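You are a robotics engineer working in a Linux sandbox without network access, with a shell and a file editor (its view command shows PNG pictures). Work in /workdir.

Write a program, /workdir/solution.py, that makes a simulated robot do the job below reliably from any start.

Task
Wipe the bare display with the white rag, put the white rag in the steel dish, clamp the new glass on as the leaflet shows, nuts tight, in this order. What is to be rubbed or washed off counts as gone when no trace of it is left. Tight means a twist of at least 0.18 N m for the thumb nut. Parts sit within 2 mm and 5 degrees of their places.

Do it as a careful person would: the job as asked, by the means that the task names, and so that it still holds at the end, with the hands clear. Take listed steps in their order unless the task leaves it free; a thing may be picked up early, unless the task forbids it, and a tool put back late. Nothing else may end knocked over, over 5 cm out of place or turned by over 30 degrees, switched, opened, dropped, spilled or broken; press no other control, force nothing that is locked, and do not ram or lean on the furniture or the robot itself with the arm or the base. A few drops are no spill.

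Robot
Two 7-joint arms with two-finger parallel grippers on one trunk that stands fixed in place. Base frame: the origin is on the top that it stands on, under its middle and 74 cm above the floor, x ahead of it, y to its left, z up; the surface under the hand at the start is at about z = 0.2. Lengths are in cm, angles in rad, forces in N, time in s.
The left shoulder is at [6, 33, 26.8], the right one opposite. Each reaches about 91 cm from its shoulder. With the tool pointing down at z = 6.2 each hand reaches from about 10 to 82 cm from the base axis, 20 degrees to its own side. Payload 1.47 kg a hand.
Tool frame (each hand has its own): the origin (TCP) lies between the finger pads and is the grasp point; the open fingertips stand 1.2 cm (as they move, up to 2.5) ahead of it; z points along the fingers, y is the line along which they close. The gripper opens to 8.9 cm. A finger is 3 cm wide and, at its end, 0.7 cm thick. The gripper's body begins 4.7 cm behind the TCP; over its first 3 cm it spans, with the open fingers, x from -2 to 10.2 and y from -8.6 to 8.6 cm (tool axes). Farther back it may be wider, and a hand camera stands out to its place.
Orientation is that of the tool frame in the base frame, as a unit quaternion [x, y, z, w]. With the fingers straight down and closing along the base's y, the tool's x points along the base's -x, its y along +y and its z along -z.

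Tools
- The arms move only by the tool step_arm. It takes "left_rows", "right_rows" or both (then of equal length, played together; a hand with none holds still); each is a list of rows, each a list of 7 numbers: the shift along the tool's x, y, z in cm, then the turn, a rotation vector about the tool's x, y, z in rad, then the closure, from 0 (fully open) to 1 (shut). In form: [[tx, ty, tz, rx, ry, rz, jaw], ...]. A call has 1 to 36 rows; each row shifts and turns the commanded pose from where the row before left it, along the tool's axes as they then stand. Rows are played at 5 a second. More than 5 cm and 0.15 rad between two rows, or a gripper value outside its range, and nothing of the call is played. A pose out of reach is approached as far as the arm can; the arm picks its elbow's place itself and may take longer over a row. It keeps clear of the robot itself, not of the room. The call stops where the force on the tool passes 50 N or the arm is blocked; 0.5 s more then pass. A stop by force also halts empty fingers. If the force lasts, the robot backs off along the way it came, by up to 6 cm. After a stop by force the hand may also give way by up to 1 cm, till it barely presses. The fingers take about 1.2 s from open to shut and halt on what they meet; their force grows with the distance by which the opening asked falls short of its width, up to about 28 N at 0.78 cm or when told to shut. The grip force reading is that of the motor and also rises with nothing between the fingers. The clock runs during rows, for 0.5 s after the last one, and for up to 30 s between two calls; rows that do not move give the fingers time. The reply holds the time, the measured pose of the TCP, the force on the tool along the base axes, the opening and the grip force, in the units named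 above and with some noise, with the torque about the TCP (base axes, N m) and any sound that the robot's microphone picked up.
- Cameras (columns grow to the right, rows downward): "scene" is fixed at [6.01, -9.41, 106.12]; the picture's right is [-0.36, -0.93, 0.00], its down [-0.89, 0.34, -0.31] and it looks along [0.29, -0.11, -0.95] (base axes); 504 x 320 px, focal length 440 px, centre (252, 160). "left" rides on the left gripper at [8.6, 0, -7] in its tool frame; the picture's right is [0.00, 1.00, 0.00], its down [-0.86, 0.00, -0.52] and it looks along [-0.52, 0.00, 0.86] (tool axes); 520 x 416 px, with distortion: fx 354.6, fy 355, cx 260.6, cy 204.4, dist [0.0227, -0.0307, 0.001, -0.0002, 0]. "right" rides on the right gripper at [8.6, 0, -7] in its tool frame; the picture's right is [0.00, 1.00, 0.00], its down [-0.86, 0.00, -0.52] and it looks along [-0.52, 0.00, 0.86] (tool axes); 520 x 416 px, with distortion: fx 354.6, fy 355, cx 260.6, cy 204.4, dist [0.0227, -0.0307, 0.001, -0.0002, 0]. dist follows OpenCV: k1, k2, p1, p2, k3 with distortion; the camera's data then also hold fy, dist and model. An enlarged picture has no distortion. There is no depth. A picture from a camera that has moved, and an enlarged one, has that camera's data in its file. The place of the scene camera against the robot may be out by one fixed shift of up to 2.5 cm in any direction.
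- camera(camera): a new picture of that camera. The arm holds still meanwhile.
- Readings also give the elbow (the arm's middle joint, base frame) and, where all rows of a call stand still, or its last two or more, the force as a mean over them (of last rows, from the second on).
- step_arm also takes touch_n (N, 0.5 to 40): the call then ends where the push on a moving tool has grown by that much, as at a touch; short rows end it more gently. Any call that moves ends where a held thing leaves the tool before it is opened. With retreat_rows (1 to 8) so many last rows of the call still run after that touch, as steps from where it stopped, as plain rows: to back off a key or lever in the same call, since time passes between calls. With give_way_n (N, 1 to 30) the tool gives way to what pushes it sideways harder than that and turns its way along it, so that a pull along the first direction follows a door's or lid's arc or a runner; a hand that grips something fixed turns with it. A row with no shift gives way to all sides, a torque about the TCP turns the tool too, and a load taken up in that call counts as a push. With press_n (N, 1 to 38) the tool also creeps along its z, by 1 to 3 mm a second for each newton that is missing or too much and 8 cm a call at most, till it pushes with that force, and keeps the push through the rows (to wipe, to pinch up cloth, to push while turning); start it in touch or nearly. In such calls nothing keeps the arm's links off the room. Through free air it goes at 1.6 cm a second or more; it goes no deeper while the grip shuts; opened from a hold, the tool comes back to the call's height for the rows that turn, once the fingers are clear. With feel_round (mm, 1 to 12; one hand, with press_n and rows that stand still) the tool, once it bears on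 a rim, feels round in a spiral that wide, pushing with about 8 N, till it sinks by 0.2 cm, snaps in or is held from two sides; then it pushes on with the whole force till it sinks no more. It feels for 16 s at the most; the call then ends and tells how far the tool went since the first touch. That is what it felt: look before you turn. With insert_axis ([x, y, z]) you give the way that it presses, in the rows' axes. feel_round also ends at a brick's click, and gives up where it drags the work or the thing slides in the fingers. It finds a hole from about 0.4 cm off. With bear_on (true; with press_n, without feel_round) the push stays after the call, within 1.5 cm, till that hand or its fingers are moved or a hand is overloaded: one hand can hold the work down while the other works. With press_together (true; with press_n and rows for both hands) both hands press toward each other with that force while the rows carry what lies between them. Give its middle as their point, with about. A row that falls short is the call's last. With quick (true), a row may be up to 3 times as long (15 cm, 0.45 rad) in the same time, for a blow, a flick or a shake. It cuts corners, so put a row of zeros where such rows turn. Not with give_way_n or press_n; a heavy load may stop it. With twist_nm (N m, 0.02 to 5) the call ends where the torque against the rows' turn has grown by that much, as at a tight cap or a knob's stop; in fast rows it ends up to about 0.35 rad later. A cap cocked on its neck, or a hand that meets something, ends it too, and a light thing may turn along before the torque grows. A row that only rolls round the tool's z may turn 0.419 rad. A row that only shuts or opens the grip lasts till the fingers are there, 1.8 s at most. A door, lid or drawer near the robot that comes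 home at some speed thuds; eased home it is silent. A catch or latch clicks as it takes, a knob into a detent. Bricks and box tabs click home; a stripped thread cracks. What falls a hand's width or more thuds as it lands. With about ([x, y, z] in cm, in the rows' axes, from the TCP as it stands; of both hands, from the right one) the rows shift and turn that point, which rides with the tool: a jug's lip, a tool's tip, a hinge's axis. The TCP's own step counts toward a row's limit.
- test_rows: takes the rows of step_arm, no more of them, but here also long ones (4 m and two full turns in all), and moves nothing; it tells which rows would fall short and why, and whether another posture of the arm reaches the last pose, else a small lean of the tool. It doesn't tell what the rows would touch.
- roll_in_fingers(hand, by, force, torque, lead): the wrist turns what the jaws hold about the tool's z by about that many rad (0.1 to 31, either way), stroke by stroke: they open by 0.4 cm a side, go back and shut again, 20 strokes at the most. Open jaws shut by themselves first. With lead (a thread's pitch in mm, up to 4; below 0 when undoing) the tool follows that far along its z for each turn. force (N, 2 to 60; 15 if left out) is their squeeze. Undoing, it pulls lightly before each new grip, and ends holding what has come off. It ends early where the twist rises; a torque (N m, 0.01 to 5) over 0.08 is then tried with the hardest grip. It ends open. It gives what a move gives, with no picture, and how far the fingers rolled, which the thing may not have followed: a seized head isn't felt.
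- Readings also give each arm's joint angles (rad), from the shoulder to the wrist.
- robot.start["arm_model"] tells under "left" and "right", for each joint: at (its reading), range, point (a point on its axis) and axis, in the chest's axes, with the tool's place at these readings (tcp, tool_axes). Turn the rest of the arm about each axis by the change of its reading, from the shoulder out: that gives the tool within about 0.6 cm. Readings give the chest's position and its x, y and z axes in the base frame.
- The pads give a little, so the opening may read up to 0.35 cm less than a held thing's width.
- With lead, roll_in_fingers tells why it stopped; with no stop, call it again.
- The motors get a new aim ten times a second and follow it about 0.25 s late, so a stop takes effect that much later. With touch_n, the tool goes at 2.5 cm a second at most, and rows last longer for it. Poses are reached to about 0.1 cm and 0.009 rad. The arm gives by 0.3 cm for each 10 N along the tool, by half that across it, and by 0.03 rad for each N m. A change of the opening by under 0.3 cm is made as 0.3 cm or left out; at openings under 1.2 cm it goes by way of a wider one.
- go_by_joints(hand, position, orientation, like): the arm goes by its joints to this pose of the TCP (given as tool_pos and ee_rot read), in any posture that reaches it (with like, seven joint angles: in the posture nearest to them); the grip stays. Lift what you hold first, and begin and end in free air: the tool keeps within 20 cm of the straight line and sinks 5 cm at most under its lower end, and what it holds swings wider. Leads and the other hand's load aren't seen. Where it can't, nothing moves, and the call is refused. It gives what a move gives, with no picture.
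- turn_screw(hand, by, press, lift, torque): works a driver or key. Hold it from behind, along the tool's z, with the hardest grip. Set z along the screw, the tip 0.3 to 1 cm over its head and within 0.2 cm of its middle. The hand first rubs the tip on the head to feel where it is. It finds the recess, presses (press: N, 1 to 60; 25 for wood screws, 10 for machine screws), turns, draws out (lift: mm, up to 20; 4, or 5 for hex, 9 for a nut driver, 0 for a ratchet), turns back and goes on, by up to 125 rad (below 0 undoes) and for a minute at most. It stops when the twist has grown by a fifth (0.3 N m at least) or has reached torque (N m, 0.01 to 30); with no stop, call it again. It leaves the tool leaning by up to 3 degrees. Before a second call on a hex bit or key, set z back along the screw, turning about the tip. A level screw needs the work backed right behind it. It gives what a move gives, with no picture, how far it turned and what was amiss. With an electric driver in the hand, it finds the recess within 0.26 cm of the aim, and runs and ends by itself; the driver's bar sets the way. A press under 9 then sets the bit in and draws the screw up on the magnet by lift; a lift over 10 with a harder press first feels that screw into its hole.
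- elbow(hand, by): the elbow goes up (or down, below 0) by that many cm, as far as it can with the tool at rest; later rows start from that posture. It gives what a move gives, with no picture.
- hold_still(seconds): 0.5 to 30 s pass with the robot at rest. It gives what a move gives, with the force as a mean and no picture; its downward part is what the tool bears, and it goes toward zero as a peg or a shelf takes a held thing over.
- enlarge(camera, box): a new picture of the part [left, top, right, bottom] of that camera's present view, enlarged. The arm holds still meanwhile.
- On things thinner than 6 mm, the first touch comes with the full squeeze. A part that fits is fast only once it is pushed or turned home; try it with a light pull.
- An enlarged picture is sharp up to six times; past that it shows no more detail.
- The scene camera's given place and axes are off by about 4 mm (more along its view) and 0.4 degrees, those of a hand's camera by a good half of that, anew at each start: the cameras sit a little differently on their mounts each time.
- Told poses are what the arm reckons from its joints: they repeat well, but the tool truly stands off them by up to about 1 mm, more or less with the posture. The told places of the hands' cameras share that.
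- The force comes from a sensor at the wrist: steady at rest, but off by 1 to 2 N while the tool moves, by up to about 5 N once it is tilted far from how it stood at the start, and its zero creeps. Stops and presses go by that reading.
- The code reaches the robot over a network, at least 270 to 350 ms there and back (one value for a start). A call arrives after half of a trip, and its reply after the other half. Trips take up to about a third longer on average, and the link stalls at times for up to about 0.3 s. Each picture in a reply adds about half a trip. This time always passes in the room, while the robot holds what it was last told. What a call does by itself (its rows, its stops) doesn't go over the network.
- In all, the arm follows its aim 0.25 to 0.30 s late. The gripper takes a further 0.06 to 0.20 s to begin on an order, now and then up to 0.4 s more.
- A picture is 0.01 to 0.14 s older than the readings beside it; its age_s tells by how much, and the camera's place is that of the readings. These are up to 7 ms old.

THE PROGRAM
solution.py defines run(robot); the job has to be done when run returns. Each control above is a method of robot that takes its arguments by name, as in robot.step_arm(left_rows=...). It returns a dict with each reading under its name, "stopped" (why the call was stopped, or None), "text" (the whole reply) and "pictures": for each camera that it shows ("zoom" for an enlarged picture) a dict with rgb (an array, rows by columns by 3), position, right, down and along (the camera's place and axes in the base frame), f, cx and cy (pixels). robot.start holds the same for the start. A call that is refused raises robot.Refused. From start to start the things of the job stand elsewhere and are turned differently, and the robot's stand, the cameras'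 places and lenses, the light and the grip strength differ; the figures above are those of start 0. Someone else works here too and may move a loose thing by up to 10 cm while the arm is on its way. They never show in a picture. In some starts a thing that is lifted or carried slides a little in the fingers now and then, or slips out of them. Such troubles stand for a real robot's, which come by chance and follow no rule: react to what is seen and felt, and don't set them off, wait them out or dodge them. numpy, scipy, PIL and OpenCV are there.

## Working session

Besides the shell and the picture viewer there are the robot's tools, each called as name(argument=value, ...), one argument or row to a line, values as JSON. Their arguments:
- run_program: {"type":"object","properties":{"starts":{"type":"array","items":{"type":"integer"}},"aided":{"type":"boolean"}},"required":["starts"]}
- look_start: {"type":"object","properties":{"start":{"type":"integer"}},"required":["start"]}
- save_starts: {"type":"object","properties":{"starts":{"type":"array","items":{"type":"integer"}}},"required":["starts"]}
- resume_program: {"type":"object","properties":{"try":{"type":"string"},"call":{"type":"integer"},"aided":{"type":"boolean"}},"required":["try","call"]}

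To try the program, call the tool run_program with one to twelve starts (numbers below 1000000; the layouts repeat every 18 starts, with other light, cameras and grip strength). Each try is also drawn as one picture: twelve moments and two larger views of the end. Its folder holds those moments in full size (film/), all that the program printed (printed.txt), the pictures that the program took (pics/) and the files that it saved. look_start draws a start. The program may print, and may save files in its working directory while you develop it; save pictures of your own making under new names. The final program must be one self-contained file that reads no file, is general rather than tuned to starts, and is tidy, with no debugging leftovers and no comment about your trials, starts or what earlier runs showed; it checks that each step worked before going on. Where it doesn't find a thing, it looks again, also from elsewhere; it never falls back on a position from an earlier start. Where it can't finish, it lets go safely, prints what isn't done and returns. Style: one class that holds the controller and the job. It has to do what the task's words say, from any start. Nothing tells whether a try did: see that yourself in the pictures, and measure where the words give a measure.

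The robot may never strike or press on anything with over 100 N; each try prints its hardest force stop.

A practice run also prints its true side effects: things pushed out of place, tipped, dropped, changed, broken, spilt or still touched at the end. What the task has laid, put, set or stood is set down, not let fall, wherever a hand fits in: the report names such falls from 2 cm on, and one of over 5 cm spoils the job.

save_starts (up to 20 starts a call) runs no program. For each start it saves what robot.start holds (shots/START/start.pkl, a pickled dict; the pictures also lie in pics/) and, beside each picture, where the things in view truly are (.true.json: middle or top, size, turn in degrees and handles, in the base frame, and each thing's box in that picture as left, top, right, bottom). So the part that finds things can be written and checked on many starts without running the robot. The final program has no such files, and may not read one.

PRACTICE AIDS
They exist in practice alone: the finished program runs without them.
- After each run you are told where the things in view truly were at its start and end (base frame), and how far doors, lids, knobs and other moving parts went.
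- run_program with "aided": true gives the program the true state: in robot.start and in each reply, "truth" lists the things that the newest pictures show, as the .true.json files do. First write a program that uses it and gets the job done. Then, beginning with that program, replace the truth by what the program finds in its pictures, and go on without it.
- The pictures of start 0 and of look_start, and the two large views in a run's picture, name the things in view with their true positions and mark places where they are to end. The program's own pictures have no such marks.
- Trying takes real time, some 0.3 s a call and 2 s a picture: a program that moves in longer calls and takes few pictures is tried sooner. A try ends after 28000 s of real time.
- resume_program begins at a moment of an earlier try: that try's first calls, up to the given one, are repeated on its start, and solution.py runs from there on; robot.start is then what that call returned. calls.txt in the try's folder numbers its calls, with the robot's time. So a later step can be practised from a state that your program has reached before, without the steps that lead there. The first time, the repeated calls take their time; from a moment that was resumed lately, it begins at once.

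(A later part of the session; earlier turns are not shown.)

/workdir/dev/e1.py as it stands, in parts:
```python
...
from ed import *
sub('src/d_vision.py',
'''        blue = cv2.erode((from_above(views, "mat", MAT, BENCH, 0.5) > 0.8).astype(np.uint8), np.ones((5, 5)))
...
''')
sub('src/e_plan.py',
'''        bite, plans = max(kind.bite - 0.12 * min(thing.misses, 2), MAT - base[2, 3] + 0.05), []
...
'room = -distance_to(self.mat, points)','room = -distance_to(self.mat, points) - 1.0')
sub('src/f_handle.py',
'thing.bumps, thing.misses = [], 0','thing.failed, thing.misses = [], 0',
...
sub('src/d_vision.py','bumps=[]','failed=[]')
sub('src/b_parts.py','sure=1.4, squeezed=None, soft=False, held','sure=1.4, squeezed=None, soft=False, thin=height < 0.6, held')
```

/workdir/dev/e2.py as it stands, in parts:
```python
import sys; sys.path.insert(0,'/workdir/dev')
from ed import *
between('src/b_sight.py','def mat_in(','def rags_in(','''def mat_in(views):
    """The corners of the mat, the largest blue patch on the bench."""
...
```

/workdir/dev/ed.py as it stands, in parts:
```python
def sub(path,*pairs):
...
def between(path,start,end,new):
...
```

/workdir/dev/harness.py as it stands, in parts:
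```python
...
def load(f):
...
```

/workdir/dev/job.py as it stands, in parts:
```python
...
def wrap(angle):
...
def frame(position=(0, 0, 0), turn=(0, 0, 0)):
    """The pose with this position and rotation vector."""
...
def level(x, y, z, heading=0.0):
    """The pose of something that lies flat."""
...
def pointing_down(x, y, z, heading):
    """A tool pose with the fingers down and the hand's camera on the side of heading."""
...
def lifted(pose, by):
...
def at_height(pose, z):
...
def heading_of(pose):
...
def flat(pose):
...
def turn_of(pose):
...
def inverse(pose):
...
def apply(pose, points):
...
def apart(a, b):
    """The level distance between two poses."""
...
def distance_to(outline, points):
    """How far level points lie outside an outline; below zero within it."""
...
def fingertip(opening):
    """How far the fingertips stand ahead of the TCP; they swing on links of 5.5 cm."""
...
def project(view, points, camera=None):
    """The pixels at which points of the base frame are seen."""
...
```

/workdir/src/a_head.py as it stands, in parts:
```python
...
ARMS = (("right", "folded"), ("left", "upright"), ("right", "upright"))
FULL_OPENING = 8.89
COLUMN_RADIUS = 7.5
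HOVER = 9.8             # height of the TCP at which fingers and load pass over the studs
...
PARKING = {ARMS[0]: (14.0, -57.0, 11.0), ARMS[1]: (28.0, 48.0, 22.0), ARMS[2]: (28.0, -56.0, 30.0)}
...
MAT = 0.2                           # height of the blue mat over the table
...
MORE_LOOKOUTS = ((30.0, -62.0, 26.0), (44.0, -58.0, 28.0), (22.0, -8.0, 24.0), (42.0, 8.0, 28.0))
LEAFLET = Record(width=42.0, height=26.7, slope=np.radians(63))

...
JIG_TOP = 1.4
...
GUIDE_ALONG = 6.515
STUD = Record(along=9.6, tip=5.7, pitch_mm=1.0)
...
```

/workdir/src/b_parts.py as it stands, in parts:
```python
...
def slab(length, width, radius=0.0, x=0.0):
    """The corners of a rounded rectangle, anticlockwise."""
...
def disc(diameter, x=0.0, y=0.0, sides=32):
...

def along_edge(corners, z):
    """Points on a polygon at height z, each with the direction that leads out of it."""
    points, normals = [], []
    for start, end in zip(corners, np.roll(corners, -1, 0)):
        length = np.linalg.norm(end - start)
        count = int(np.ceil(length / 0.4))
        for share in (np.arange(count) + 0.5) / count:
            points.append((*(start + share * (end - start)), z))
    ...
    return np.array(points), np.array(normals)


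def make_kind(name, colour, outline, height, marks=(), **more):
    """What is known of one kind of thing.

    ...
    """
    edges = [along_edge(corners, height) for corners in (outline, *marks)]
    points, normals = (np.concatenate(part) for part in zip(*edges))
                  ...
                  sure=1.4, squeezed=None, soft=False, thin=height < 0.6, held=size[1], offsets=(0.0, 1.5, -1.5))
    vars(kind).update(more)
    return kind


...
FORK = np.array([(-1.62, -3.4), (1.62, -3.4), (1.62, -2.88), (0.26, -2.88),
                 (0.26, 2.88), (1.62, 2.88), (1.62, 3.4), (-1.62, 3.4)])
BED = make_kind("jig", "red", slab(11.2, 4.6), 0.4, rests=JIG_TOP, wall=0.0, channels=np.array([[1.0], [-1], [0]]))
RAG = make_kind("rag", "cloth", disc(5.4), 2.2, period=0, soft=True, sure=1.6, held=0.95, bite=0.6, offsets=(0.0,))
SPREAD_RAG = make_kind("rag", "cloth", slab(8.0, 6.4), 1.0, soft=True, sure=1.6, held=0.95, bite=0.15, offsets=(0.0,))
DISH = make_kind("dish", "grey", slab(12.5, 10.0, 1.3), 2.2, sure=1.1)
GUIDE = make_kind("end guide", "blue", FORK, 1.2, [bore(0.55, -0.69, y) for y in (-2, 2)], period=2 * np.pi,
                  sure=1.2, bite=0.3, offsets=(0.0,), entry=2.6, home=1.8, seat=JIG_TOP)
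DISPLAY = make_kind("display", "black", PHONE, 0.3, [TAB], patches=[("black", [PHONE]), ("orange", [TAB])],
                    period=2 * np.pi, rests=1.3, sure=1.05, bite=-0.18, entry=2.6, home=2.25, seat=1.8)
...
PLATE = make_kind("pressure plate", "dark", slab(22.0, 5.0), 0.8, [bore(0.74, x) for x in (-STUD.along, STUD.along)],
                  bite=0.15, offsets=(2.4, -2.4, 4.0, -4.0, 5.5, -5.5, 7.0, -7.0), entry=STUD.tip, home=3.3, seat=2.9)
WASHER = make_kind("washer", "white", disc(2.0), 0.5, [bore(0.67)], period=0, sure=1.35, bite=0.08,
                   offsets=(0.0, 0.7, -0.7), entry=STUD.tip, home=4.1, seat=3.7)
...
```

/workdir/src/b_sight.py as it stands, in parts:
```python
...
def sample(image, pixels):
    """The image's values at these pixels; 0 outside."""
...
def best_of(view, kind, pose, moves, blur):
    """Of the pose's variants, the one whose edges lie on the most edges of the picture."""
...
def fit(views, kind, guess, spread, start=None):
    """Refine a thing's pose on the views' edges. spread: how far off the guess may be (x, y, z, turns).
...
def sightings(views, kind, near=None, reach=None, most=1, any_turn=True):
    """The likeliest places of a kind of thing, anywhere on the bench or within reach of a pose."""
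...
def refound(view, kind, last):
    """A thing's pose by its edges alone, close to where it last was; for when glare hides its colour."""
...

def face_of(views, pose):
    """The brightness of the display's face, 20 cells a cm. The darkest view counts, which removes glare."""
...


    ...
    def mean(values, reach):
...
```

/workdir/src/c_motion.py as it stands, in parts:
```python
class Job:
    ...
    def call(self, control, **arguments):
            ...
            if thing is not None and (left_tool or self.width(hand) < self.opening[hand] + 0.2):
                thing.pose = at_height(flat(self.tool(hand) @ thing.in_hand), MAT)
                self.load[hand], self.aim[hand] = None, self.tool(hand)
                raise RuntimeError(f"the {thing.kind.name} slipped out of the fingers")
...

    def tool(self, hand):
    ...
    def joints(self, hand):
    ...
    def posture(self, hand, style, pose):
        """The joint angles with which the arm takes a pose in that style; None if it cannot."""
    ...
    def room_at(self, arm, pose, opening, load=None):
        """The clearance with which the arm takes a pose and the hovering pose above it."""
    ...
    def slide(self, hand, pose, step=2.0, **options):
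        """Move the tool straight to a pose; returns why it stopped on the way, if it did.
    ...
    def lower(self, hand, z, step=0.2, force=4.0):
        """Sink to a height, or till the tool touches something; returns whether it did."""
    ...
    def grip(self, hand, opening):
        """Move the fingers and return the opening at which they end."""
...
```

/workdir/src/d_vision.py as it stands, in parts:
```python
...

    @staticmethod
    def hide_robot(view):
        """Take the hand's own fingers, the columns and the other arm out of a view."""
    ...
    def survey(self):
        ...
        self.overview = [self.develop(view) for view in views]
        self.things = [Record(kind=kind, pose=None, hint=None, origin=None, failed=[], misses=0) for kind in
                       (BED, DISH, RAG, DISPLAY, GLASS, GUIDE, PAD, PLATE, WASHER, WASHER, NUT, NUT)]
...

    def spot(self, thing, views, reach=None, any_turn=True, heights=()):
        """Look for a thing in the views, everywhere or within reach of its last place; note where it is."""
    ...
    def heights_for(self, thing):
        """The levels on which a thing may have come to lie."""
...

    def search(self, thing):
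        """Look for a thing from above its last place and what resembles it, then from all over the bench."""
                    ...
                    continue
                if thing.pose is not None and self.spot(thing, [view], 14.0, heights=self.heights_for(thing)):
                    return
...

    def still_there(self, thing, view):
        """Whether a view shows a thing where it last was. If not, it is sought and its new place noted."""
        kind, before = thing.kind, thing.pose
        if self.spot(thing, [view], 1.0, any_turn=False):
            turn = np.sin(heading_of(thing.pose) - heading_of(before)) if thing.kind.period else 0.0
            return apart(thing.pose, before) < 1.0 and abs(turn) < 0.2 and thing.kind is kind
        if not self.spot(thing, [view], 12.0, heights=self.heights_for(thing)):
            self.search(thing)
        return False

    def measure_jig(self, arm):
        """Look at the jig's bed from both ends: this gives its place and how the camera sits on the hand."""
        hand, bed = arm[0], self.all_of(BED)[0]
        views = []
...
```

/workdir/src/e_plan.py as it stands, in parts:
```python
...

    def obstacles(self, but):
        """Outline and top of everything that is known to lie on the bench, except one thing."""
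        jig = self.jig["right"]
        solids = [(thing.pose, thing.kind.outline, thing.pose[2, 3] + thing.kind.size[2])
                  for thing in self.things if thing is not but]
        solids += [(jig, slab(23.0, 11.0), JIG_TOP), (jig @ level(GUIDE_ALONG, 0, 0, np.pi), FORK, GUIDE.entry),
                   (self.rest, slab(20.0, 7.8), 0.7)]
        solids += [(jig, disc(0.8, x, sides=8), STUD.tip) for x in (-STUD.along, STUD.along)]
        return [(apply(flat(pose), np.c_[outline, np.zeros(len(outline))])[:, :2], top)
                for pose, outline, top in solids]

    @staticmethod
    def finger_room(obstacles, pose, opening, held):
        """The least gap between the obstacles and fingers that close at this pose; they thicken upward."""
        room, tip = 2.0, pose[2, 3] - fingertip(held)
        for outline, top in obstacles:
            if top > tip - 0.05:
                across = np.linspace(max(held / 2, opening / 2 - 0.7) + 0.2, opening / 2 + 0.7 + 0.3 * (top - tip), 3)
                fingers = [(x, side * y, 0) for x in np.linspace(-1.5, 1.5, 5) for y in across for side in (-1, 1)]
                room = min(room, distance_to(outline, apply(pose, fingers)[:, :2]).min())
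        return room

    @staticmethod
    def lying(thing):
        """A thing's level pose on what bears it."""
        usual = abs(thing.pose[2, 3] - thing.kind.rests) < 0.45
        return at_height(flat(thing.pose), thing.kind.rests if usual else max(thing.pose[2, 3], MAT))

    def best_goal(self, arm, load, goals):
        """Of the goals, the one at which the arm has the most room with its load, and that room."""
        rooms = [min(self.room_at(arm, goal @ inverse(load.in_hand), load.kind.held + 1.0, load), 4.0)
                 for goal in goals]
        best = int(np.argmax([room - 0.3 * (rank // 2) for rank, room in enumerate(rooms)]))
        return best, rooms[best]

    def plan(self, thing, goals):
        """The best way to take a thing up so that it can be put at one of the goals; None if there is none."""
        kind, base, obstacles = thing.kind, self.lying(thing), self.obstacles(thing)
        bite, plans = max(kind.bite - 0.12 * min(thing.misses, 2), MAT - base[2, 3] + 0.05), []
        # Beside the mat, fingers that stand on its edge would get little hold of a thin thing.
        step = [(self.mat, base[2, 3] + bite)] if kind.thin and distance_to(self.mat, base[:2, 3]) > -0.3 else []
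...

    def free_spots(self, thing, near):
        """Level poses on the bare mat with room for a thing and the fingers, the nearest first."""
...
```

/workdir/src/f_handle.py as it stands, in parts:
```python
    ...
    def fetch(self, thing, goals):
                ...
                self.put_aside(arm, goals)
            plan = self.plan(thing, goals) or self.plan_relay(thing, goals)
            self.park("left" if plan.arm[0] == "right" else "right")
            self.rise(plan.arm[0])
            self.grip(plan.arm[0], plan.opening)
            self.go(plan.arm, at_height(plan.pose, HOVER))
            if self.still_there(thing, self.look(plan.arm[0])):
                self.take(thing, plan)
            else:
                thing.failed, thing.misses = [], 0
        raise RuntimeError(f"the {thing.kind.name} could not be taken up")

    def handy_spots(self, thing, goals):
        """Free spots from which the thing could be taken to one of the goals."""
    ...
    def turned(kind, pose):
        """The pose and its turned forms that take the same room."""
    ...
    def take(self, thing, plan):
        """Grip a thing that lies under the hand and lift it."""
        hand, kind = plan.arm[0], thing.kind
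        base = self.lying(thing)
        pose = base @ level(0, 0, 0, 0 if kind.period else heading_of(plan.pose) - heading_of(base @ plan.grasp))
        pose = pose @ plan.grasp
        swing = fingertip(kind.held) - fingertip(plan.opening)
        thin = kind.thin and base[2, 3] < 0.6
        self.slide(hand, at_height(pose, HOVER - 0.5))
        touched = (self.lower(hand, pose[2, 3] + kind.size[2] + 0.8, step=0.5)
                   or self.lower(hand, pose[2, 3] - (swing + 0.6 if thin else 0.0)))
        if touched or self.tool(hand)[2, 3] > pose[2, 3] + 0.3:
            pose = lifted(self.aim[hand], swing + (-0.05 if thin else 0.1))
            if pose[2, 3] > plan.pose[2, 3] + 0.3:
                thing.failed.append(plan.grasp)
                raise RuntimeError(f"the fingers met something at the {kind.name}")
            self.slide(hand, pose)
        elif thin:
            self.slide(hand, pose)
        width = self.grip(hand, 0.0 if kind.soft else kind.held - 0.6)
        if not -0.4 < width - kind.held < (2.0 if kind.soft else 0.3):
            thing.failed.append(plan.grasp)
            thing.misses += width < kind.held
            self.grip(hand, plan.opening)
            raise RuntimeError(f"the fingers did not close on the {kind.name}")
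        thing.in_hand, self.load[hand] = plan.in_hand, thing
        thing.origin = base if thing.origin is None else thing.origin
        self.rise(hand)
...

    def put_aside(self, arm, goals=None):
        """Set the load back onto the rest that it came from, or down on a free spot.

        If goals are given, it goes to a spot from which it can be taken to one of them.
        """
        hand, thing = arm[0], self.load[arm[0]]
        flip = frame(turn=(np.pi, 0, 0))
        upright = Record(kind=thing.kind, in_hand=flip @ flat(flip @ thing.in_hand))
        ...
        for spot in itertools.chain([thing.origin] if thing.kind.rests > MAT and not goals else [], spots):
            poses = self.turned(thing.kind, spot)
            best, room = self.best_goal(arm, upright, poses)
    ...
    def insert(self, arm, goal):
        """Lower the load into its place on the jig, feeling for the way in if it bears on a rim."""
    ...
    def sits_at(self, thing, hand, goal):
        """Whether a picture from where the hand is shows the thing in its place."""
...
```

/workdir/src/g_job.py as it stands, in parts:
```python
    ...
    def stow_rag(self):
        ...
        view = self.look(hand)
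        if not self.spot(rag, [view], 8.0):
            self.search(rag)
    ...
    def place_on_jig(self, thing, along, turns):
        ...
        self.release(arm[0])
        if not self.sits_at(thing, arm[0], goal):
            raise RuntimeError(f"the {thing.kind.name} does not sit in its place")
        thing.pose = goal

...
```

```bash
cd /workdir && cp -r src dev/src_v1 && cat > dev/e3.py <<'EOF'
import sys; sys.path.insert(0,'/workdir/dev')
from ed import *
# ---- sight
sub('src/b_sight.py','''def face_of(views, pose):''','''def contrast(view, kind, pose):
    """How much more of its colours a thing shows just inside its edges than just outside."""
    steps = []
    for colour, polygons in kind.patches:
        points, normals = edge_points(polygons, kind.size[2])
        inside, outside = (sample(view.colours[colour], project(view, apply(pose, points + depth * normals))).mean()
                           for depth in (-0.2, 0.4))
        steps.append(inside - outside)
    return float(np.mean(steps))


def tumbled(view, kind, pose):
    """The pose of a thing that may lie aslant or on top of others, from a rough guess."""
    chance = np.random.default_rng(0)
    for scale in (1.0, 1.0, 0.8, 0.6, 0.45, 0.3, 0.2, 0.12):
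        sight = apply(inverse(pose), view.camera[:3, 3])
        steps = chance.normal(size=(300, 6)) * scale * (0.3, 0.3, 0.9, 0.16, 0.09 if kind.period else 0.16, 0.06)
        moves = [frame((x, y, 0) + depth * sight / np.linalg.norm(sight), turn) for x, y, depth, *turn in steps]
        pose = best_of(view, kind, pose, [np.eye(4), *moves], (0.03 + 0.22 * scale) * min(1.0, kind.size[1] / 5))
    pose = max((pose, pose @ level(0, 0, 0, np.pi)), key=lambda either: contrast(view, kind, either))
    seen = fit([view], kind, pose, (0.3, 0.3, 0.3, 0.05, 0.05, 0.05))
    seen.score = contrast(view, kind, seen.pose)
    return seen


def face_of(views, pose):''')
between('src/b_parts.py','def along_edge(','def make_kind(','''def edge_points(polygons, z):
    """Points on polygons at height z, each with the direction that leads out of its polygon."""
    points, normals = [], []
    for corners in polygons:
        for start, side in zip(corners, np.roll(corners, -1, 0) - corners):
            length = np.linalg.norm(side)
            count = int(np.ceil(length / 0.4))
            points += [(*(start + side * (step + 0.5) / count), z) for step in range(count)]
            normals += [(side[1] / length, -side[0] / length, 0.0)] * count
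    return np.array(points), np.array(normals)


''')
between('src/b_parts.py','    edges = [along_edge','    vars(kind).update','''    points, normals = edge_points([outline, *marks], height)
    size = (*np.ptp(outline, axis=0), height)
    kind = Record(name=name, outline=outline, size=size, points=points, normals=normals,
                  rim=len(edge_points([outline], height)[0]), patches=[(colour, [outline, *marks])], wall=height,
                  channels=np.eye(3), period=np.pi, rests=MAT, sure=1.4, squeezed=None, soft=False,
                  held=size[1], squeeze=0.6, offsets=(0.0, 1.3, -1.3, 2.6, -2.6))
''')
sub('src/b_parts.py','bite=0.15, offsets=(2.4,','squeeze=0.9, bite=0.15, offsets=(2.4,','sure=1.35, bite=0.08','sure=1.35, bite=0.0',
'sure=1.6, held=0.95, bite=0.6','sure=1.6, held=0.95, squeeze=0.95, bite=0.6','sure=1.6, held=0.95, bite=0.15','sure=1.6, held=0.95, squeeze=0.95, bite=0.15')
# ---- vision
sub('src/d_vision.py','origin=None, failed=[], misses=0)','origin=None, upset=False, failed=[], misses=0)')
between('src/d_vision.py','    def spot(self','    def search(self','''    def spot(self, thing, views, reach=None):
        """Look for a thing in the views, everywhere or within reach of its last place; note where it is."""
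        kind = thing.kind
        alike = [other.pose for other in self.things if other is not thing and other.pose is not None
                 and other.kind.patches[0][0] == kind.patches[0][0]]
        undisturbed = reach is not None and not thing.upset
        if reach is None:
            starts = [None]
        else:
            starts = [at_height(thing.pose, z) for z in LEVELS] if thing.upset and not kind.soft else [thing.pose]
        found = [seen for near in starts
                 for seen in sightings(views, kind, near, reach, 1 + len(alike), any_turn=not undisturbed)]
        if thing.upset and not kind.soft:
            found = [tumbled(views[0], kind, seen.pose) for seen in found if seen.score > 0.2]
        found = [seen for seen in found if seen.seen > 0.4 and all(apart(seen.pose, pose) > 1.5 for pose in alike)]
        best = max(found, key=lambda seen: seen.score + seen.support, default=None)
        sure = best is not None and best.score + best.support > kind.sure and best.support > 0.75 * thing.upset
        if undisturbed and not kind.soft:
            again = refound(views[0], kind, thing.pose)
            if again.seen > 0.4 and again.support > max(0.8, best.support + 0.05 if sure else 0):
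                best, sure = again, True
        if sure:
            turn = 0.0 if thing.pose is None else wrap(heading_of(thing.pose) - heading_of(best.pose))
            period = best.kind.period
            thing.kind = best.kind
            thing.pose = best.pose @ level(0, 0, 0, round(turn / period) * period if period else turn)
        thing.hint = best.pose if not sure and best is not None and best.score > 0.4 else None
        return sure

''')
sub('src/d_vision.py','self.spot(thing, [view], 14.0, heights=self.heights_for(thing))','self.spot(thing, [view], 14.0)')
between('src/d_vision.py','    def still_there(','    def measure_jig(','''    def still_there(self, thing, view):
        """Whether a view shows a thing as it last lay. If not, it is sought and its new place noted."""
        kind, before = thing.kind, self.lying(thing)
        if thing.upset or not self.spot(thing, [view], 1.0):
            thing.upset = True
            if not self.spot(thing, [view], 12.0):
                self.search(thing)
                return False
        change = inverse(before) @ self.lying(thing)
        return (thing.kind is kind and np.hypot(*change[:2, 3]) < (0.5 if thing.upset else 1.0)
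                and abs(change[2, 3]) < 0.3 and np.linalg.norm(turn_of(change)) < 0.2)

''')
sub('src/a_head.py','''LEAFLET = Record''','''LEVELS = (MAT, 1.4, 2.6, 3.8)       # heights at which a thing is sought once it has fallen or been moved
LEAFLET = Record''')
sub('src/c_motion.py','''                thing.pose = at_height(flat(self.tool(hand) @ thing.in_hand), MAT)
''','''                thing.pose, thing.upset = at_height(flat(self.tool(hand) @ thing.in_hand), MAT), True
''')
# ---- plan
between('src/e_plan.py','    def obstacles(','    def best_goal(','''    def obstacles(self, but):
        """Outline and top of everything that is known to lie on the bench, except one thing."""
        jig = self.jig["right"]
        solids = [(jig, slab(23.0, 11.0), JIG_TOP), (jig @ level(GUIDE_ALONG, 0, 0, np.pi), FORK, GUIDE.entry),
                  (self.rest, slab(21.0, 7.8), 0.6)]
        solids += [(jig, disc(0.8, x, sides=8), STUD.tip) for x in (-STUD.along, STUD.along)]
        solids += [(self.rest @ level(0, y, 0), slab(21.0, 0.8), DISPLAY.rests) for y in (-3.5, 3.5)]
        for thing in self.things:
            if thing is not but:
                base = self.lying(thing)
                solids += [(base, outline, base[2, 3] + top) for outline, top in thing.kind.solids]
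        return [(apply(flat(pose), np.c_[outline, np.zeros(len(outline))])[:, :2], top)
                for pose, outline, top in solids]

    def lying(self, thing):
        """A thing's pose as far as the hand can follow it, rid of small errors in height and tilt."""
        pose, kind, slack = thing.pose, thing.kind, 0.2 if thing.upset else 0.45
        if np.abs(pose[2, :2]) @ kind.size[:2] > max(1.5 * slack, 0.5 * (not kind.period)):
            lean = turn_of(inverse(flat(pose)) @ pose)
            return flat(pose) @ frame(turn=lean * min(1.0, 0.5 / np.linalg.norm(lean)))
        ground = MAT * (distance_to(self.mat, pose[:2, 3]) < 0)
        usual = kind.rests if MAT < kind.rests < pose[2, 3] + slack else ground
        return at_height(flat(pose), usual if abs(pose[2, 3] - usual) < slack else max(pose[2, 3], ground))

    @staticmethod
    def finger_room(obstacles, pose, opening, held, spare):
        """For fingers that close at this pose: how much higher they have to stay for what lies under their tips,
        up to spare, and the least gap between them or the hand and what is higher than that."""
        inner, outer, tip = max(held / 2, opening / 2 - 0.7) + 0.2, opening / 2 + 0.7, fingertip(held)
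        profile = [(inner, 0), ((inner + outer) / 2, 0)] + [(outer + y, up) for y, up in FINGER_BACK]
        hand = [(x, side * y, tip - up) for x in np.linspace(-1.5, 1.5, 5) for y, up in profile for side in (-1, 1)]
        points = apply(pose, hand + [(x, y, -4.7) for x in (4, 6, 8, 10.2) for y in (-2, 0, 2)])
        rise, room = 0.0, 2.0
        for outline, top in obstacles:
            gaps, over = distance_to(outline, points[:, :2]), top + 0.03 - points[:, 2]
            low = over < spare + 0.1
            rise, room = over[low & (gaps < 0.2)].max(initial=rise), gaps[~low].min(initial=room)
        return min(rise, spare), room

''')
between('src/e_plan.py','    def plan(self','    def free_spots(','''    def grasps(self, thing, offsets):
        """The ways in which fingers can close on a thing as it lies, the best first."""
        kind, base = thing.kind, self.lying(thing)
        obstacles = [(outline, top) for outline, top in self.obstacles(thing) + [(self.mat, MAT), (slab(400, 400), 0)]
                     if distance_to(outline, base[:2, 3]) < kind.size[0] / 2 + 11]
        bite = kind.bite - 0.12 * min(thing.misses, 2)
        spare = kind.size[2] / 2 - bite
        turns = (0.0, np.pi) if kind.period else np.arange(24) * np.pi / 12
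        found = []
        for offset, turn, play in itertools.product(offsets, turns, (1.4, 0.7)):
            grasp = level(0, 0, 0, turn) @ pointing_down(offset, 0, bite + fingertip(kind.held), 0.0)
            opening = min(kind.size[1] + play, FULL_OPENING)
            rise, gap = self.finger_room(obstacles, base @ grasp, opening, kind.held, spare)
            failed = sum(apart(grasp, other) < 0.5 and abs(np.sin(turn - heading_of(other))) < 0.4
                         for other in thing.failed)
            merit = (4 * min(gap, 0.8) - 3 * rise / spare - 0.8 * (offset != kind.offsets[0]) - 0.5 * abs(offset)
                     - 1.0 * (play < 1) - 4.0 * failed)
            grasp = lifted(grasp, rise)
            found.append(Record(grasp=grasp, pose=base @ grasp, opening=opening, feel=rise > 0, spare=spare - rise,
                                in_hand=inverse(grasp) @ level(0, 0, 0, 0 if kind.period else turn), merit=merit))
        return sorted(found, key=lambda grasp: -grasp.merit)

    def plan(self, thing, goals, relay=False):
        """The best way to take a thing up so that it can be put at one of the goals; None if there is none.

        For a relay, which ends in the open, the thing may be taken anywhere along its length.
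        """
        kind, best, at_goal = thing.kind, None, {}
        offsets = np.linspace(-1, 1, 11) * (kind.size[0] / 2 - 0.4) if relay and kind.period else kind.offsets
        for grasp in self.grasps(thing, offsets):
            for arm in ARMS:
                hand, style = arm
                effort = 0.3 * (apart(self.tool(hand), level(*PARKING[hand, self.style(hand)])) < 2)
                merit = grasp.merit - effort - 1.0 * (style != self.style(hand)) - 1.0 * relay
                if best is not None and merit + 1 < best.merit:
                    continue
                key = (arm, *np.round(grasp.in_hand[0], 1))
                if key not in at_goal:
                    at_goal[key] = self.best_goal(arm, Record(kind=kind, in_hand=grasp.in_hand), goals)[1]
                room = at_goal[key] if at_goal[key] <= 0 else min(self.room_at(arm, grasp.pose, grasp.opening),
                                                                  at_goal[key], 2.0)
                if room > 0:
                    merit += room / 2 - 0.1 * abs(self.posture(*arm, grasp.pose)[6] - self.joints(hand)[6])
                    if best is None or merit > best.merit:
                        best = Record(**{**vars(grasp), "arm": arm, "merit": merit, "relay": relay})
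        return best

''')
sub('src/a_head.py','''COLUMN_RADIUS = 7.5''','''FINGER_BACK = ((0, 0), (0.2, 0.7), (0.4, 1.4), (0.65, 2.1), (0.9, 3), (2, 4.5), (3.4, 7))  # thickening, height
COLUMN_RADIUS = 7.5''')
sub('src/b_parts.py','held=size[1], squeeze=0.6,','solids=[(outline, height)], held=size[1], squeeze=0.6,',
'''DISH = make_kind("dish", "grey", slab(12.5, 10.0, 1.3), 2.2, sure=1.1)''',
'''DISH = make_kind("dish", "grey", slab(12.5, 10.0, 1.3), 2.2, sure=1.1,
                 solids=[(slab(12.5, 10.0), 0.4)] + [(slab(12.5, 0.8) + (0, y), 2.2) for y in (-4.6, 4.6)]
                 + [(slab(0.8, 10.0, x=x), 2.2) for x in (-5.85, 5.85)])''')
# ---- handle
sub('src/f_handle.py','''            plan = self.plan(thing, goals) or self.plan_relay(thing, goals)
''','''            plan = self.plan(thing, goals)
            if plan is None or plan.merit < 0:
                plans = [plan for plan in (plan, self.plan_relay(thing, goals)) if plan is not None]
                if not plans:
                    raise RuntimeError(f"the {thing.kind.name} is out of reach")
                plan = max(plans, key=lambda plan: plan.merit)
''','''                self.take(thing, plan)
''','''                self.take(thing, plan)
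                if plan.relay:
                    self.put_aside(plan.arm, goals)
''')
between('src/f_handle.py','    def handy_spots(','    @staticmethod\n    def turned','''    def spots_for(self, thing, near, goals=None):
        """Where a thing can be set down: on the rest that it came from, or on a free spot, the nearest first.

        If goals are given, only places from which it can be taken to one of them count.
        """
        spots = [thing.origin] if thing.kind.rests > MAT and thing.origin is not None else []
        for spot in spots + self.free_spots(thing, near)[:100]:
            trial = Record(**{**vars(thing), "pose": spot, "upset": False, "failed": [], "misses": 0})
            if goals is None or self.plan(trial, goals) is not None:
                yield spot

    def plan_relay(self, thing, goals):
        """A way to take a thing to where another arm, or another grasp, can go on with it; None if there is none."""
        for spot in itertools.islice(self.spots_for(thing, self.jig["right"] @ level(0, -6, 0), goals), 20):
            plan = self.plan(thing, self.turned(thing.kind, spot), relay=True)
            if plan is not None:
                return plan
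        return None

''')
between('src/f_handle.py','        base = self.lying(thing)\n        pose = base @ level','        if not -0.4 <','''        base = self.lying(thing)
        pose = base @ plan.grasp
        swing = fingertip(kind.held) - fingertip(plan.opening)
        self.slide(hand, at_height(pose, HOVER - 0.5))
        touched = (self.lower(hand, pose[2, 3] + kind.size[2] + 0.8, step=0.5)
                   or self.lower(hand, pose[2, 3] - plan.feel * (swing + 0.5)))
        if touched or self.tool(hand)[2, 3] > pose[2, 3] + 0.3:
            highest, pose = pose[2, 3] + plan.spare + 0.15, lifted(self.aim[hand], swing - 0.05)
            if pose[2, 3] > highest:
                thing.failed.append(plan.grasp)
                thing.upset = True
                raise RuntimeError(f"the fingers met something at the {kind.name}")
        if touched or plan.feel:
            self.slide(hand, pose)
        width = self.grip(hand, kind.held - kind.squeeze)
''')
sub('src/f_handle.py','''            thing.misses += width < kind.held
''','''            thing.upset, thing.misses = True, thing.misses + (width < kind.held)
''','''        thing.in_hand, self.load[hand] = plan.in_hand, thing
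''','''        thing.in_hand, thing.upset, self.load[hand] = plan.in_hand, False, thing
''')
between('src/f_handle.py','    def put_aside(','            poses = self.turned','''    def put_aside(self, arm, goals=None):
        """Set the load down out of the way; if goals are given, where it can be taken to one of them."""
        hand, thing = arm[0], self.load[arm[0]]
        flip = frame(turn=(np.pi, 0, 0))
        upright = Record(kind=thing.kind, in_hand=flip @ flat(flip @ thing.in_hand))
        for spot in self.spots_for(thing, self.jig["right"] @ level(0, -6, 0) if goals else self.tool(hand), goals):
''')
sub('src/g_job.py','''        if not self.spot(rag, [view], 8.0):''','''        rag.upset = True
        if not self.spot(rag, [view], 8.0):''',
'''        if not self.sits_at(thing, arm[0], goal):
''','''        if not self.sits_at(thing, arm[0], goal):
            thing.upset = True
''')
EOF
python3 dev/e3.py && sh dev/build.sh && cat dev/p1.py
```

```text
from off import *
for r in RUNS:
    j=offjob(); F=sorted(glob.glob(r+'/v*survey.pkl')); V=[dload(j,f) for f in F]; t0=time.time()
    it=iter(V); j.look_from=lambda *a:next(it,None)
    def nosearch(t): print('   SEARCH',t.kind.name); t.pose=truths(V[-1],t.kind)[0]
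    j.search=nosearch
    j.survey()
    L=[t for t in V[-1].truth if t['name']=='leaflet'][0]; T=level(*L['centre'][:2],0,np.radians(L['yaw']))@frame((0,-9.65,0))
    print(r[-12:],'leaflet',j.leaflet is not None and P(inverse(T)@j.leaflet),' '.join('%s %.2f'%(t.kind.name[:4],min(apart(t.pose,x) for x in truths(V[-1],t.kind))) for t in j.things),'%.0fs'%(time.time()-t0))
    jig=at_height(truths(V[-1],BED)[0],0); j.jig={'left':jig,'right':jig}
    j.state['right_joint angles']=j.posture('right','folded',pointing_down(*PARKING[ARMS[0]],0)).tolist()
    t0=time.time(); out=[]
    any_way=np.pi/4*np.array([0,4,2,6,1,3,5,7])
    todo=[(j.all_of(RAG)[0],j.turned(DISPLAY,lifted(j.lying(j.all_of(DISPLAY)[0]),.3)))]
    for k,al,tu in ((GUIDE,-GUIDE_ALONG,[0]),(DISPLAY,0,[np.pi]),(GLASS,0,[0,np.pi]),(PAD,0,[0,np.pi]),(PLATE,0,[0,np.pi]),(WASHER,0,any_way),(NUT,0,any_way)):
        ts=sorted(j.all_of(k),key=lambda t:t.pose[1,3])
        for i,t in enumerate(ts): todo.append((t,[jig@level((-9.6,9.6)[i] if len(ts)>1 else al,0,k.seat,a) for a in tu]))
    for t,goals in todo:
        p=j.plan(t,goals); rel=''
        if p is None:
            try: p=j.plan_relay(t,goals); rel='RELAY '
            except RuntimeError: out.append(t.kind.name+' NONE'); continue
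        out.append('%s%s %s%s o%.1f w%.1f g%.1f'%(rel,t.kind.name[:4],p.arm[0][0],p.arm[1][0],-p.in_hand[0,3],p.opening-t.kind.size[1],j.finger_room(j.obstacles(t),p.pose,p.opening,t.kind.held)))
        t.pose=goals[0] if t.kind is not RAG else j.all_of(DISH)[0].pose
    print('    ',' | '.join(out),'%.0fs'%(time.time()-t0))
```

```bash
cd /workdir && ls && ls dev src runs | head -120 && wc -l src/*.py
```

```text
dev
pics
runs
shots
solution.py
src
start0
dev:
__pycache__
base.py
build.sh
cal0.npy
cs.py
e1.py
e2.py
e3.py
ed.py
exp_mech.py
h1.py
harness.py
j1.py
j2.py
j3.py
j4.py
job.py
kin.py
m.png
m1.py
m2.png
m2.py
m3.py
m4.py
m5.py
m6.py
mont.py
off.py
p1.py
resume.py
show.py
src_v1
t1.py
t2.py
t3.py
tk.py
v1.py
v10.py
v11.py
v2.py
v3.py
v4.py
v5.py
v6.py
v7.py
v8.py
v9.py
vis.py
w1.py
w2.py
w3.py
w4.py
w5.py
w6.py
w7.py

runs:
002_start0
003_start0
004_start0
005_start0
006_start0
007_start0
008_start0
009_start0
010_start0
011_start0
013_start7
014_start7
015_start4
016_start7
017_start13
017_start7
018_start0
018_start1
018_start12
018_start14
018_start15
018_start17
018_start2
018_start5
018_start6
018_start8
019_start0
019_start2
019_start5
020_start0
021_start0
021_start1
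021_start12
021_start7
022_start108
022_start109
022_start111
022_start112
022_start115
022_start117
022_start118
022_start119
022_start121
022_start122
022_start124
022_start125
023_start115
024_start128
024_start131
024_start132
024_start133
024_start134
024_start138
024_start141
024_start142
024_start145
024_start151
024_start159
024_start177
025_start177
026_start303
026_start304
   41 src/a_head.py
   93 src/b_geom.py
   82 src/b_parts.py
  351 src/b_sight.py
  303 src/c_motion.py
  174 src/d_vision.py
  111 src/e_plan.py
  162 src/f_handle.py
  177 src/g_job.py
 1494 total
```

```bash
cd /workdir && cat src/a_head.py src/b_geom.py src/b_parts.py
```

```text
"""Wipe a phone display, put the rag away and clamp a new cover glass onto the display.

Lengths are in cm and angles in rad. Poses are 4 x 4 matrices in the base frame. A part's own
frame lies in the middle of its underside, x along its length. The jig's frame lies in the
middle of its red bed, x toward the fixed black guide.
"""
import itertools
from types import SimpleNamespace as Record

import cv2
import numpy as np
from scipy.ndimage import distance_transform_edt
from scipy.spatial.transform import Rotation

HANDS = ("left", "right")

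# The robot. An arm is "upright" (wrist nearer to the shoulder than the tool, long reach) or
# "folded" (wrist beyond the tool), which lets it work close to its own column.
ARMS = (("right", "folded"), ("left", "upright"), ("right", "upright"))
FULL_OPENING = 8.89
FINGER_BACK = ((0, 0), (0.2, 0.7), (0.4, 1.4), (0.65, 2.1), (0.9, 3), (2, 4.5), (3.4, 7))  # thickening, height
COLUMN_RADIUS = 7.5
HOVER = 9.8             # height of the TCP at which fingers and load pass over the studs
WALL_FROM_JIG = 62.0    # free room to the right of the jig
PARKING = {ARMS[0]: (14.0, -57.0, 11.0), ARMS[1]: (28.0, 48.0, 22.0), ARMS[2]: (28.0, -56.0, 30.0)}

# The bench.
MAT = 0.2                           # height of the blue mat over the table
MAT_TINT = np.array([-0.70, 0.19])  # its log(red / green) and log(blue / green) in white light
BENCH = (0.0, -86.0, 66.0, 44.0)    # the part of the table that is searched: x, y to x, y
LOOKOUTS = ((34.0, 0.0, 32.0), (34.0, 23.0, 32.0), (35.0, -46.0, 32.0), (35.0, -22.0, 32.0))
MORE_LOOKOUTS = ((30.0, -62.0, 26.0), (44.0, -58.0, 28.0), (22.0, -8.0, 24.0), (42.0, 8.0, 28.0))
LEVELS = (MAT, 1.4, 2.6, 3.8)       # heights at which a thing is sought once it has fallen or been moved
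LEAFLET = Record(width=42.0, height=26.7, slope=np.radians(63))

# The jig.
JIG_TOP = 1.4
JIG_MARK = np.array([(x, y, 0.0) for x in (4.2, 4.6, 5.0) for y in (3.8, 4.1, 4.4)])  # its orange triangle
GUIDE_ALONG = 6.515
STUD = Record(along=9.6, tip=5.7, pitch_mm=1.0)
TIGHT_NUT = Record(seat=4.2, torque=0.27)


def wrap(angle):
    return (angle + np.pi) % (2 * np.pi) - np.pi


def frame(position=(0, 0, 0), turn=(0, 0, 0)):
    """The pose with this position and rotation vector."""
    pose = np.eye(4)
    pose[:3, :3] = cv2.Rodrigues(np.array(turn, float))[0]
    pose[:3, 3] = position
    return pose


def level(x, y, z, heading=0.0):
    """The pose of something that lies flat."""
    return frame((x, y, z), (0, 0, heading))


def pointing_down(x, y, z, heading):
    """A tool pose with the fingers down and the hand's camera on the side of heading."""
    return level(x, y, z, heading) @ frame(turn=(np.pi, 0, 0))


def lifted(pose, by):
    return frame((0, 0, by)) @ pose


def at_height(pose, z):
    return lifted(pose, z - pose[2, 3])


def heading_of(pose):
    return float(np.arctan2(pose[1, 0], pose[0, 0]))


def flat(pose):
    return level(*pose[:3, 3], heading_of(pose))


def tilt_of(pose):
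    return float(np.arccos(min(1.0, abs(pose[2, 2]))))


def turn_of(pose):
    return Rotation.from_matrix(pose[:3, :3]).as_rotvec()


def inverse(pose):
    return np.linalg.inv(pose)


def apply(pose, points):
    return np.asarray(points, float) @ pose[:3, :3].T + pose[:3, 3]


def apart(a, b):
    """The level distance between two poses."""
    return float(np.hypot(*(a[:2, 3] - b[:2, 3])))


def distance_to(outline, points):
    """How far level points lie outside an outline; below zero within it."""
    corners = np.reshape(outline, (-1, 2))
    sides = np.roll(corners, -1, 0) - corners
    ways = points[..., None, :] - corners
    share = np.clip((ways * sides).sum(-1) / np.maximum((sides ** 2).sum(-1), 1e-9), 0, 1)
    distance = np.linalg.norm(ways - share[..., None] * sides, axis=-1).min(-1)
    crosses = (ways[..., 1] < 0) != (ways[..., 1] < sides[:, 1])
    ahead = (ways[..., 0] * sides[:, 1] < ways[..., 1] * sides[:, 0]) == (sides[:, 1] > 0)
    return np.where((crosses & ahead).sum(-1) % 2, -distance, distance)


def fingertip(opening):
    """How far the fingertips stand ahead of the TCP; they swing on links of 5.5 cm."""
    return np.sqrt(5.5 ** 2 - (3.5465 - (FULL_OPENING - opening) / 2) ** 2) - 3.004


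def mounted(view, mount):
    """The camera's true pose, given how it sits off its told place on the tool."""
    return view.tool @ mount @ inverse(view.tool) @ view.told


def project(view, points, camera=None):
    """The pixels at which points of the base frame are seen."""
    seen = apply(inverse(view.camera if camera is None else camera), points)
    depth = np.maximum(seen[..., 2], 0.1)
    x, y = seen[..., 0] / depth, seen[..., 1] / depth
    k1, k2, p1, p2, k3 = view.lens
    r = np.minimum(x * x + y * y, 1.2)
    scale = 1 + r * (k1 + r * (k2 + r * k3))
    bent = [x * scale + 2 * p1 * x * y + p2 * (r + 2 * x * x), y * scale + p1 * (r + 2 * y * y) + 2 * p2 * x * y]
    return np.stack(bent, -1) * view.focal + view.centre


# ---------------------------------------------------------------------- the parts


def slab(length, width, radius=0.0, x=0.0):
    """The corners of a rounded rectangle, anticlockwise."""
    corners = []
    for quarter, (sx, sy) in enumerate(((1, 1), (-1, 1), (-1, -1), (1, -1))):
        for angle in (quarter + np.linspace(0, 1, 5 if radius else 1)) * np.pi / 2:
            corners.append((x + sx * (length / 2 - radius) + radius * np.cos(angle),
                            sy * (width / 2 - radius) + radius * np.sin(angle)))
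    return np.array(corners)


def disc(diameter, x=0.0, y=0.0, sides=32):
    angles = np.arange(sides) * 2 * np.pi / sides
    return np.c_[np.cos(angles), np.sin(angles)] * diameter / 2 / np.cos(np.pi / sides) + (x, y)


def bore(diameter, x=0.0, y=0.0):
    return disc(diameter, x, y, 16)[::-1]


def edge_points(polygons, z):
    """Points on polygons at height z, each with the direction that leads out of its polygon."""
    points, normals = [], []
    for corners in polygons:
        for start, side in zip(corners, np.roll(corners, -1, 0) - corners):
            length = np.linalg.norm(side)
            count = int(np.ceil(length / 0.4))
            points += [(*(start + side * (step + 0.5) / count), z) for step in range(count)]
            normals += [(side[1] / length, -side[0] / length, 0.0)] * count
    return np.array(points), np.array(normals)


def make_kind(name, colour, outline, height, marks=(), **more):
    """What is known of one kind of thing.

    To see it: marks, further edges on its top; patches, the colours and shapes by which it is found;
    wall, how far down its sides reach; channels, the mixes of red, green and blue that show its edges;
    period, the turn after which it looks the same (0 if it is round); rests, the height at which it lies;
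    sure, the merit from which a sighting counts; squeezed, its other shape in the fingers.
    To handle it: held, its width between the fingers; bite, how far over its underside the fingertips
    stay; offsets, how far off its middle it may be taken, the best first; entry, the height at which
    it meets the jig; home, the height under which it has gone in; seat, the height at which it ends.
    """
    points, normals = edge_points([outline, *marks], height)
    size = (*np.ptp(outline, axis=0), height)
    kind = Record(name=name, outline=outline, size=size, points=points, normals=normals,
                  rim=len(edge_points([outline], height)[0]), patches=[(colour, [outline, *marks])], wall=height,
                  channels=np.eye(3), period=np.pi, rests=MAT, sure=1.4, squeezed=None, soft=False,
                  solids=[(outline, height)], held=size[1], squeeze=0.6, offsets=(0.0, 1.3, -1.3, 2.6, -2.6))
    vars(kind).update(more)
    return kind


PHONE = slab(12.4, 5.7, 0.6)
TAB = slab(0.6, 3.04, x=-5.77)
FORK = np.array([(-1.62, -3.4), (1.62, -3.4), (1.62, -2.88), (0.26, -2.88),
                 (0.26, 2.88), (1.62, 2.88), (1.62, 3.4), (-1.62, 3.4)])

BED = make_kind("jig", "red", slab(11.2, 4.6), 0.4, rests=JIG_TOP, wall=0.0, channels=np.array([[1.0], [-1], [0]]))
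RAG = make_kind("rag", "cloth", disc(5.4), 2.2, period=0, soft=True, sure=1.6, held=0.95, squeeze=0.95, bite=0.6, offsets=(0.0,))
SPREAD_RAG = make_kind("rag", "cloth", slab(8.0, 6.4), 1.0, soft=True, sure=1.6, held=0.95, squeeze=0.95, bite=0.15, offsets=(0.0,))
DISH = make_kind("dish", "grey", slab(12.5, 10.0, 1.3), 2.2, sure=1.1,
                 solids=[(slab(12.5, 10.0), 0.4)] + [(slab(12.5, 0.8) + (0, y), 2.2) for y in (-4.6, 4.6)]
                 + [(slab(0.8, 10.0, x=x), 2.2) for x in (-5.85, 5.85)])
GUIDE = make_kind("end guide", "blue", FORK, 1.2, [bore(0.55, -0.69, y) for y in (-2, 2)], period=2 * np.pi,
                  sure=1.2, bite=0.3, offsets=(0.0,), entry=2.6, home=1.8, seat=JIG_TOP)
DISPLAY = make_kind("display", "black", PHONE, 0.3, [TAB], patches=[("black", [PHONE]), ("orange", [TAB])],
                    period=2 * np.pi, rests=1.3, sure=1.05, bite=-0.18, entry=2.6, home=2.25, seat=1.8)
GLASS = make_kind("glass", "white", PHONE, 0.2, [slab(10.4, 5.08)[::-1]], rests=1.3, bite=-0.27,
                  entry=2.6, home=2.47, seat=2.1)
PAD = make_kind("pad", "red", slab(12.2, 5.5, 0.6), 0.75, bite=0.15, entry=2.6, home=2.44, seat=2.27,
                squeezed=make_kind("pad", "red", slab(12.2, 5.35, 0.6), 0.75))
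PLATE = make_kind("pressure plate", "dark", slab(22.0, 5.0), 0.8, [bore(0.74, x) for x in (-STUD.along, STUD.along)],
                  squeeze=0.9, bite=0.15, offsets=(2.4, -2.4, 4.0, -4.0, 5.5, -5.5, 7.0, -7.0), entry=STUD.tip, home=3.3, seat=2.9)
WASHER = make_kind("washer", "white", disc(2.0), 0.5, [bore(0.67)], period=0, sure=1.35, bite=0.0,
                   offsets=(0.0, 0.7, -0.7), entry=STUD.tip, home=4.1, seat=3.7)
NUT = make_kind("nut", "brass", disc(2.67), 1.4, [bore(0.68)], period=0, wall=1.0, sure=1.1, held=2.7, bite=0.3,
                offsets=(0.0, 0.7, -0.7), entry=STUD.tip, home=5.2, seat=4.8)
```

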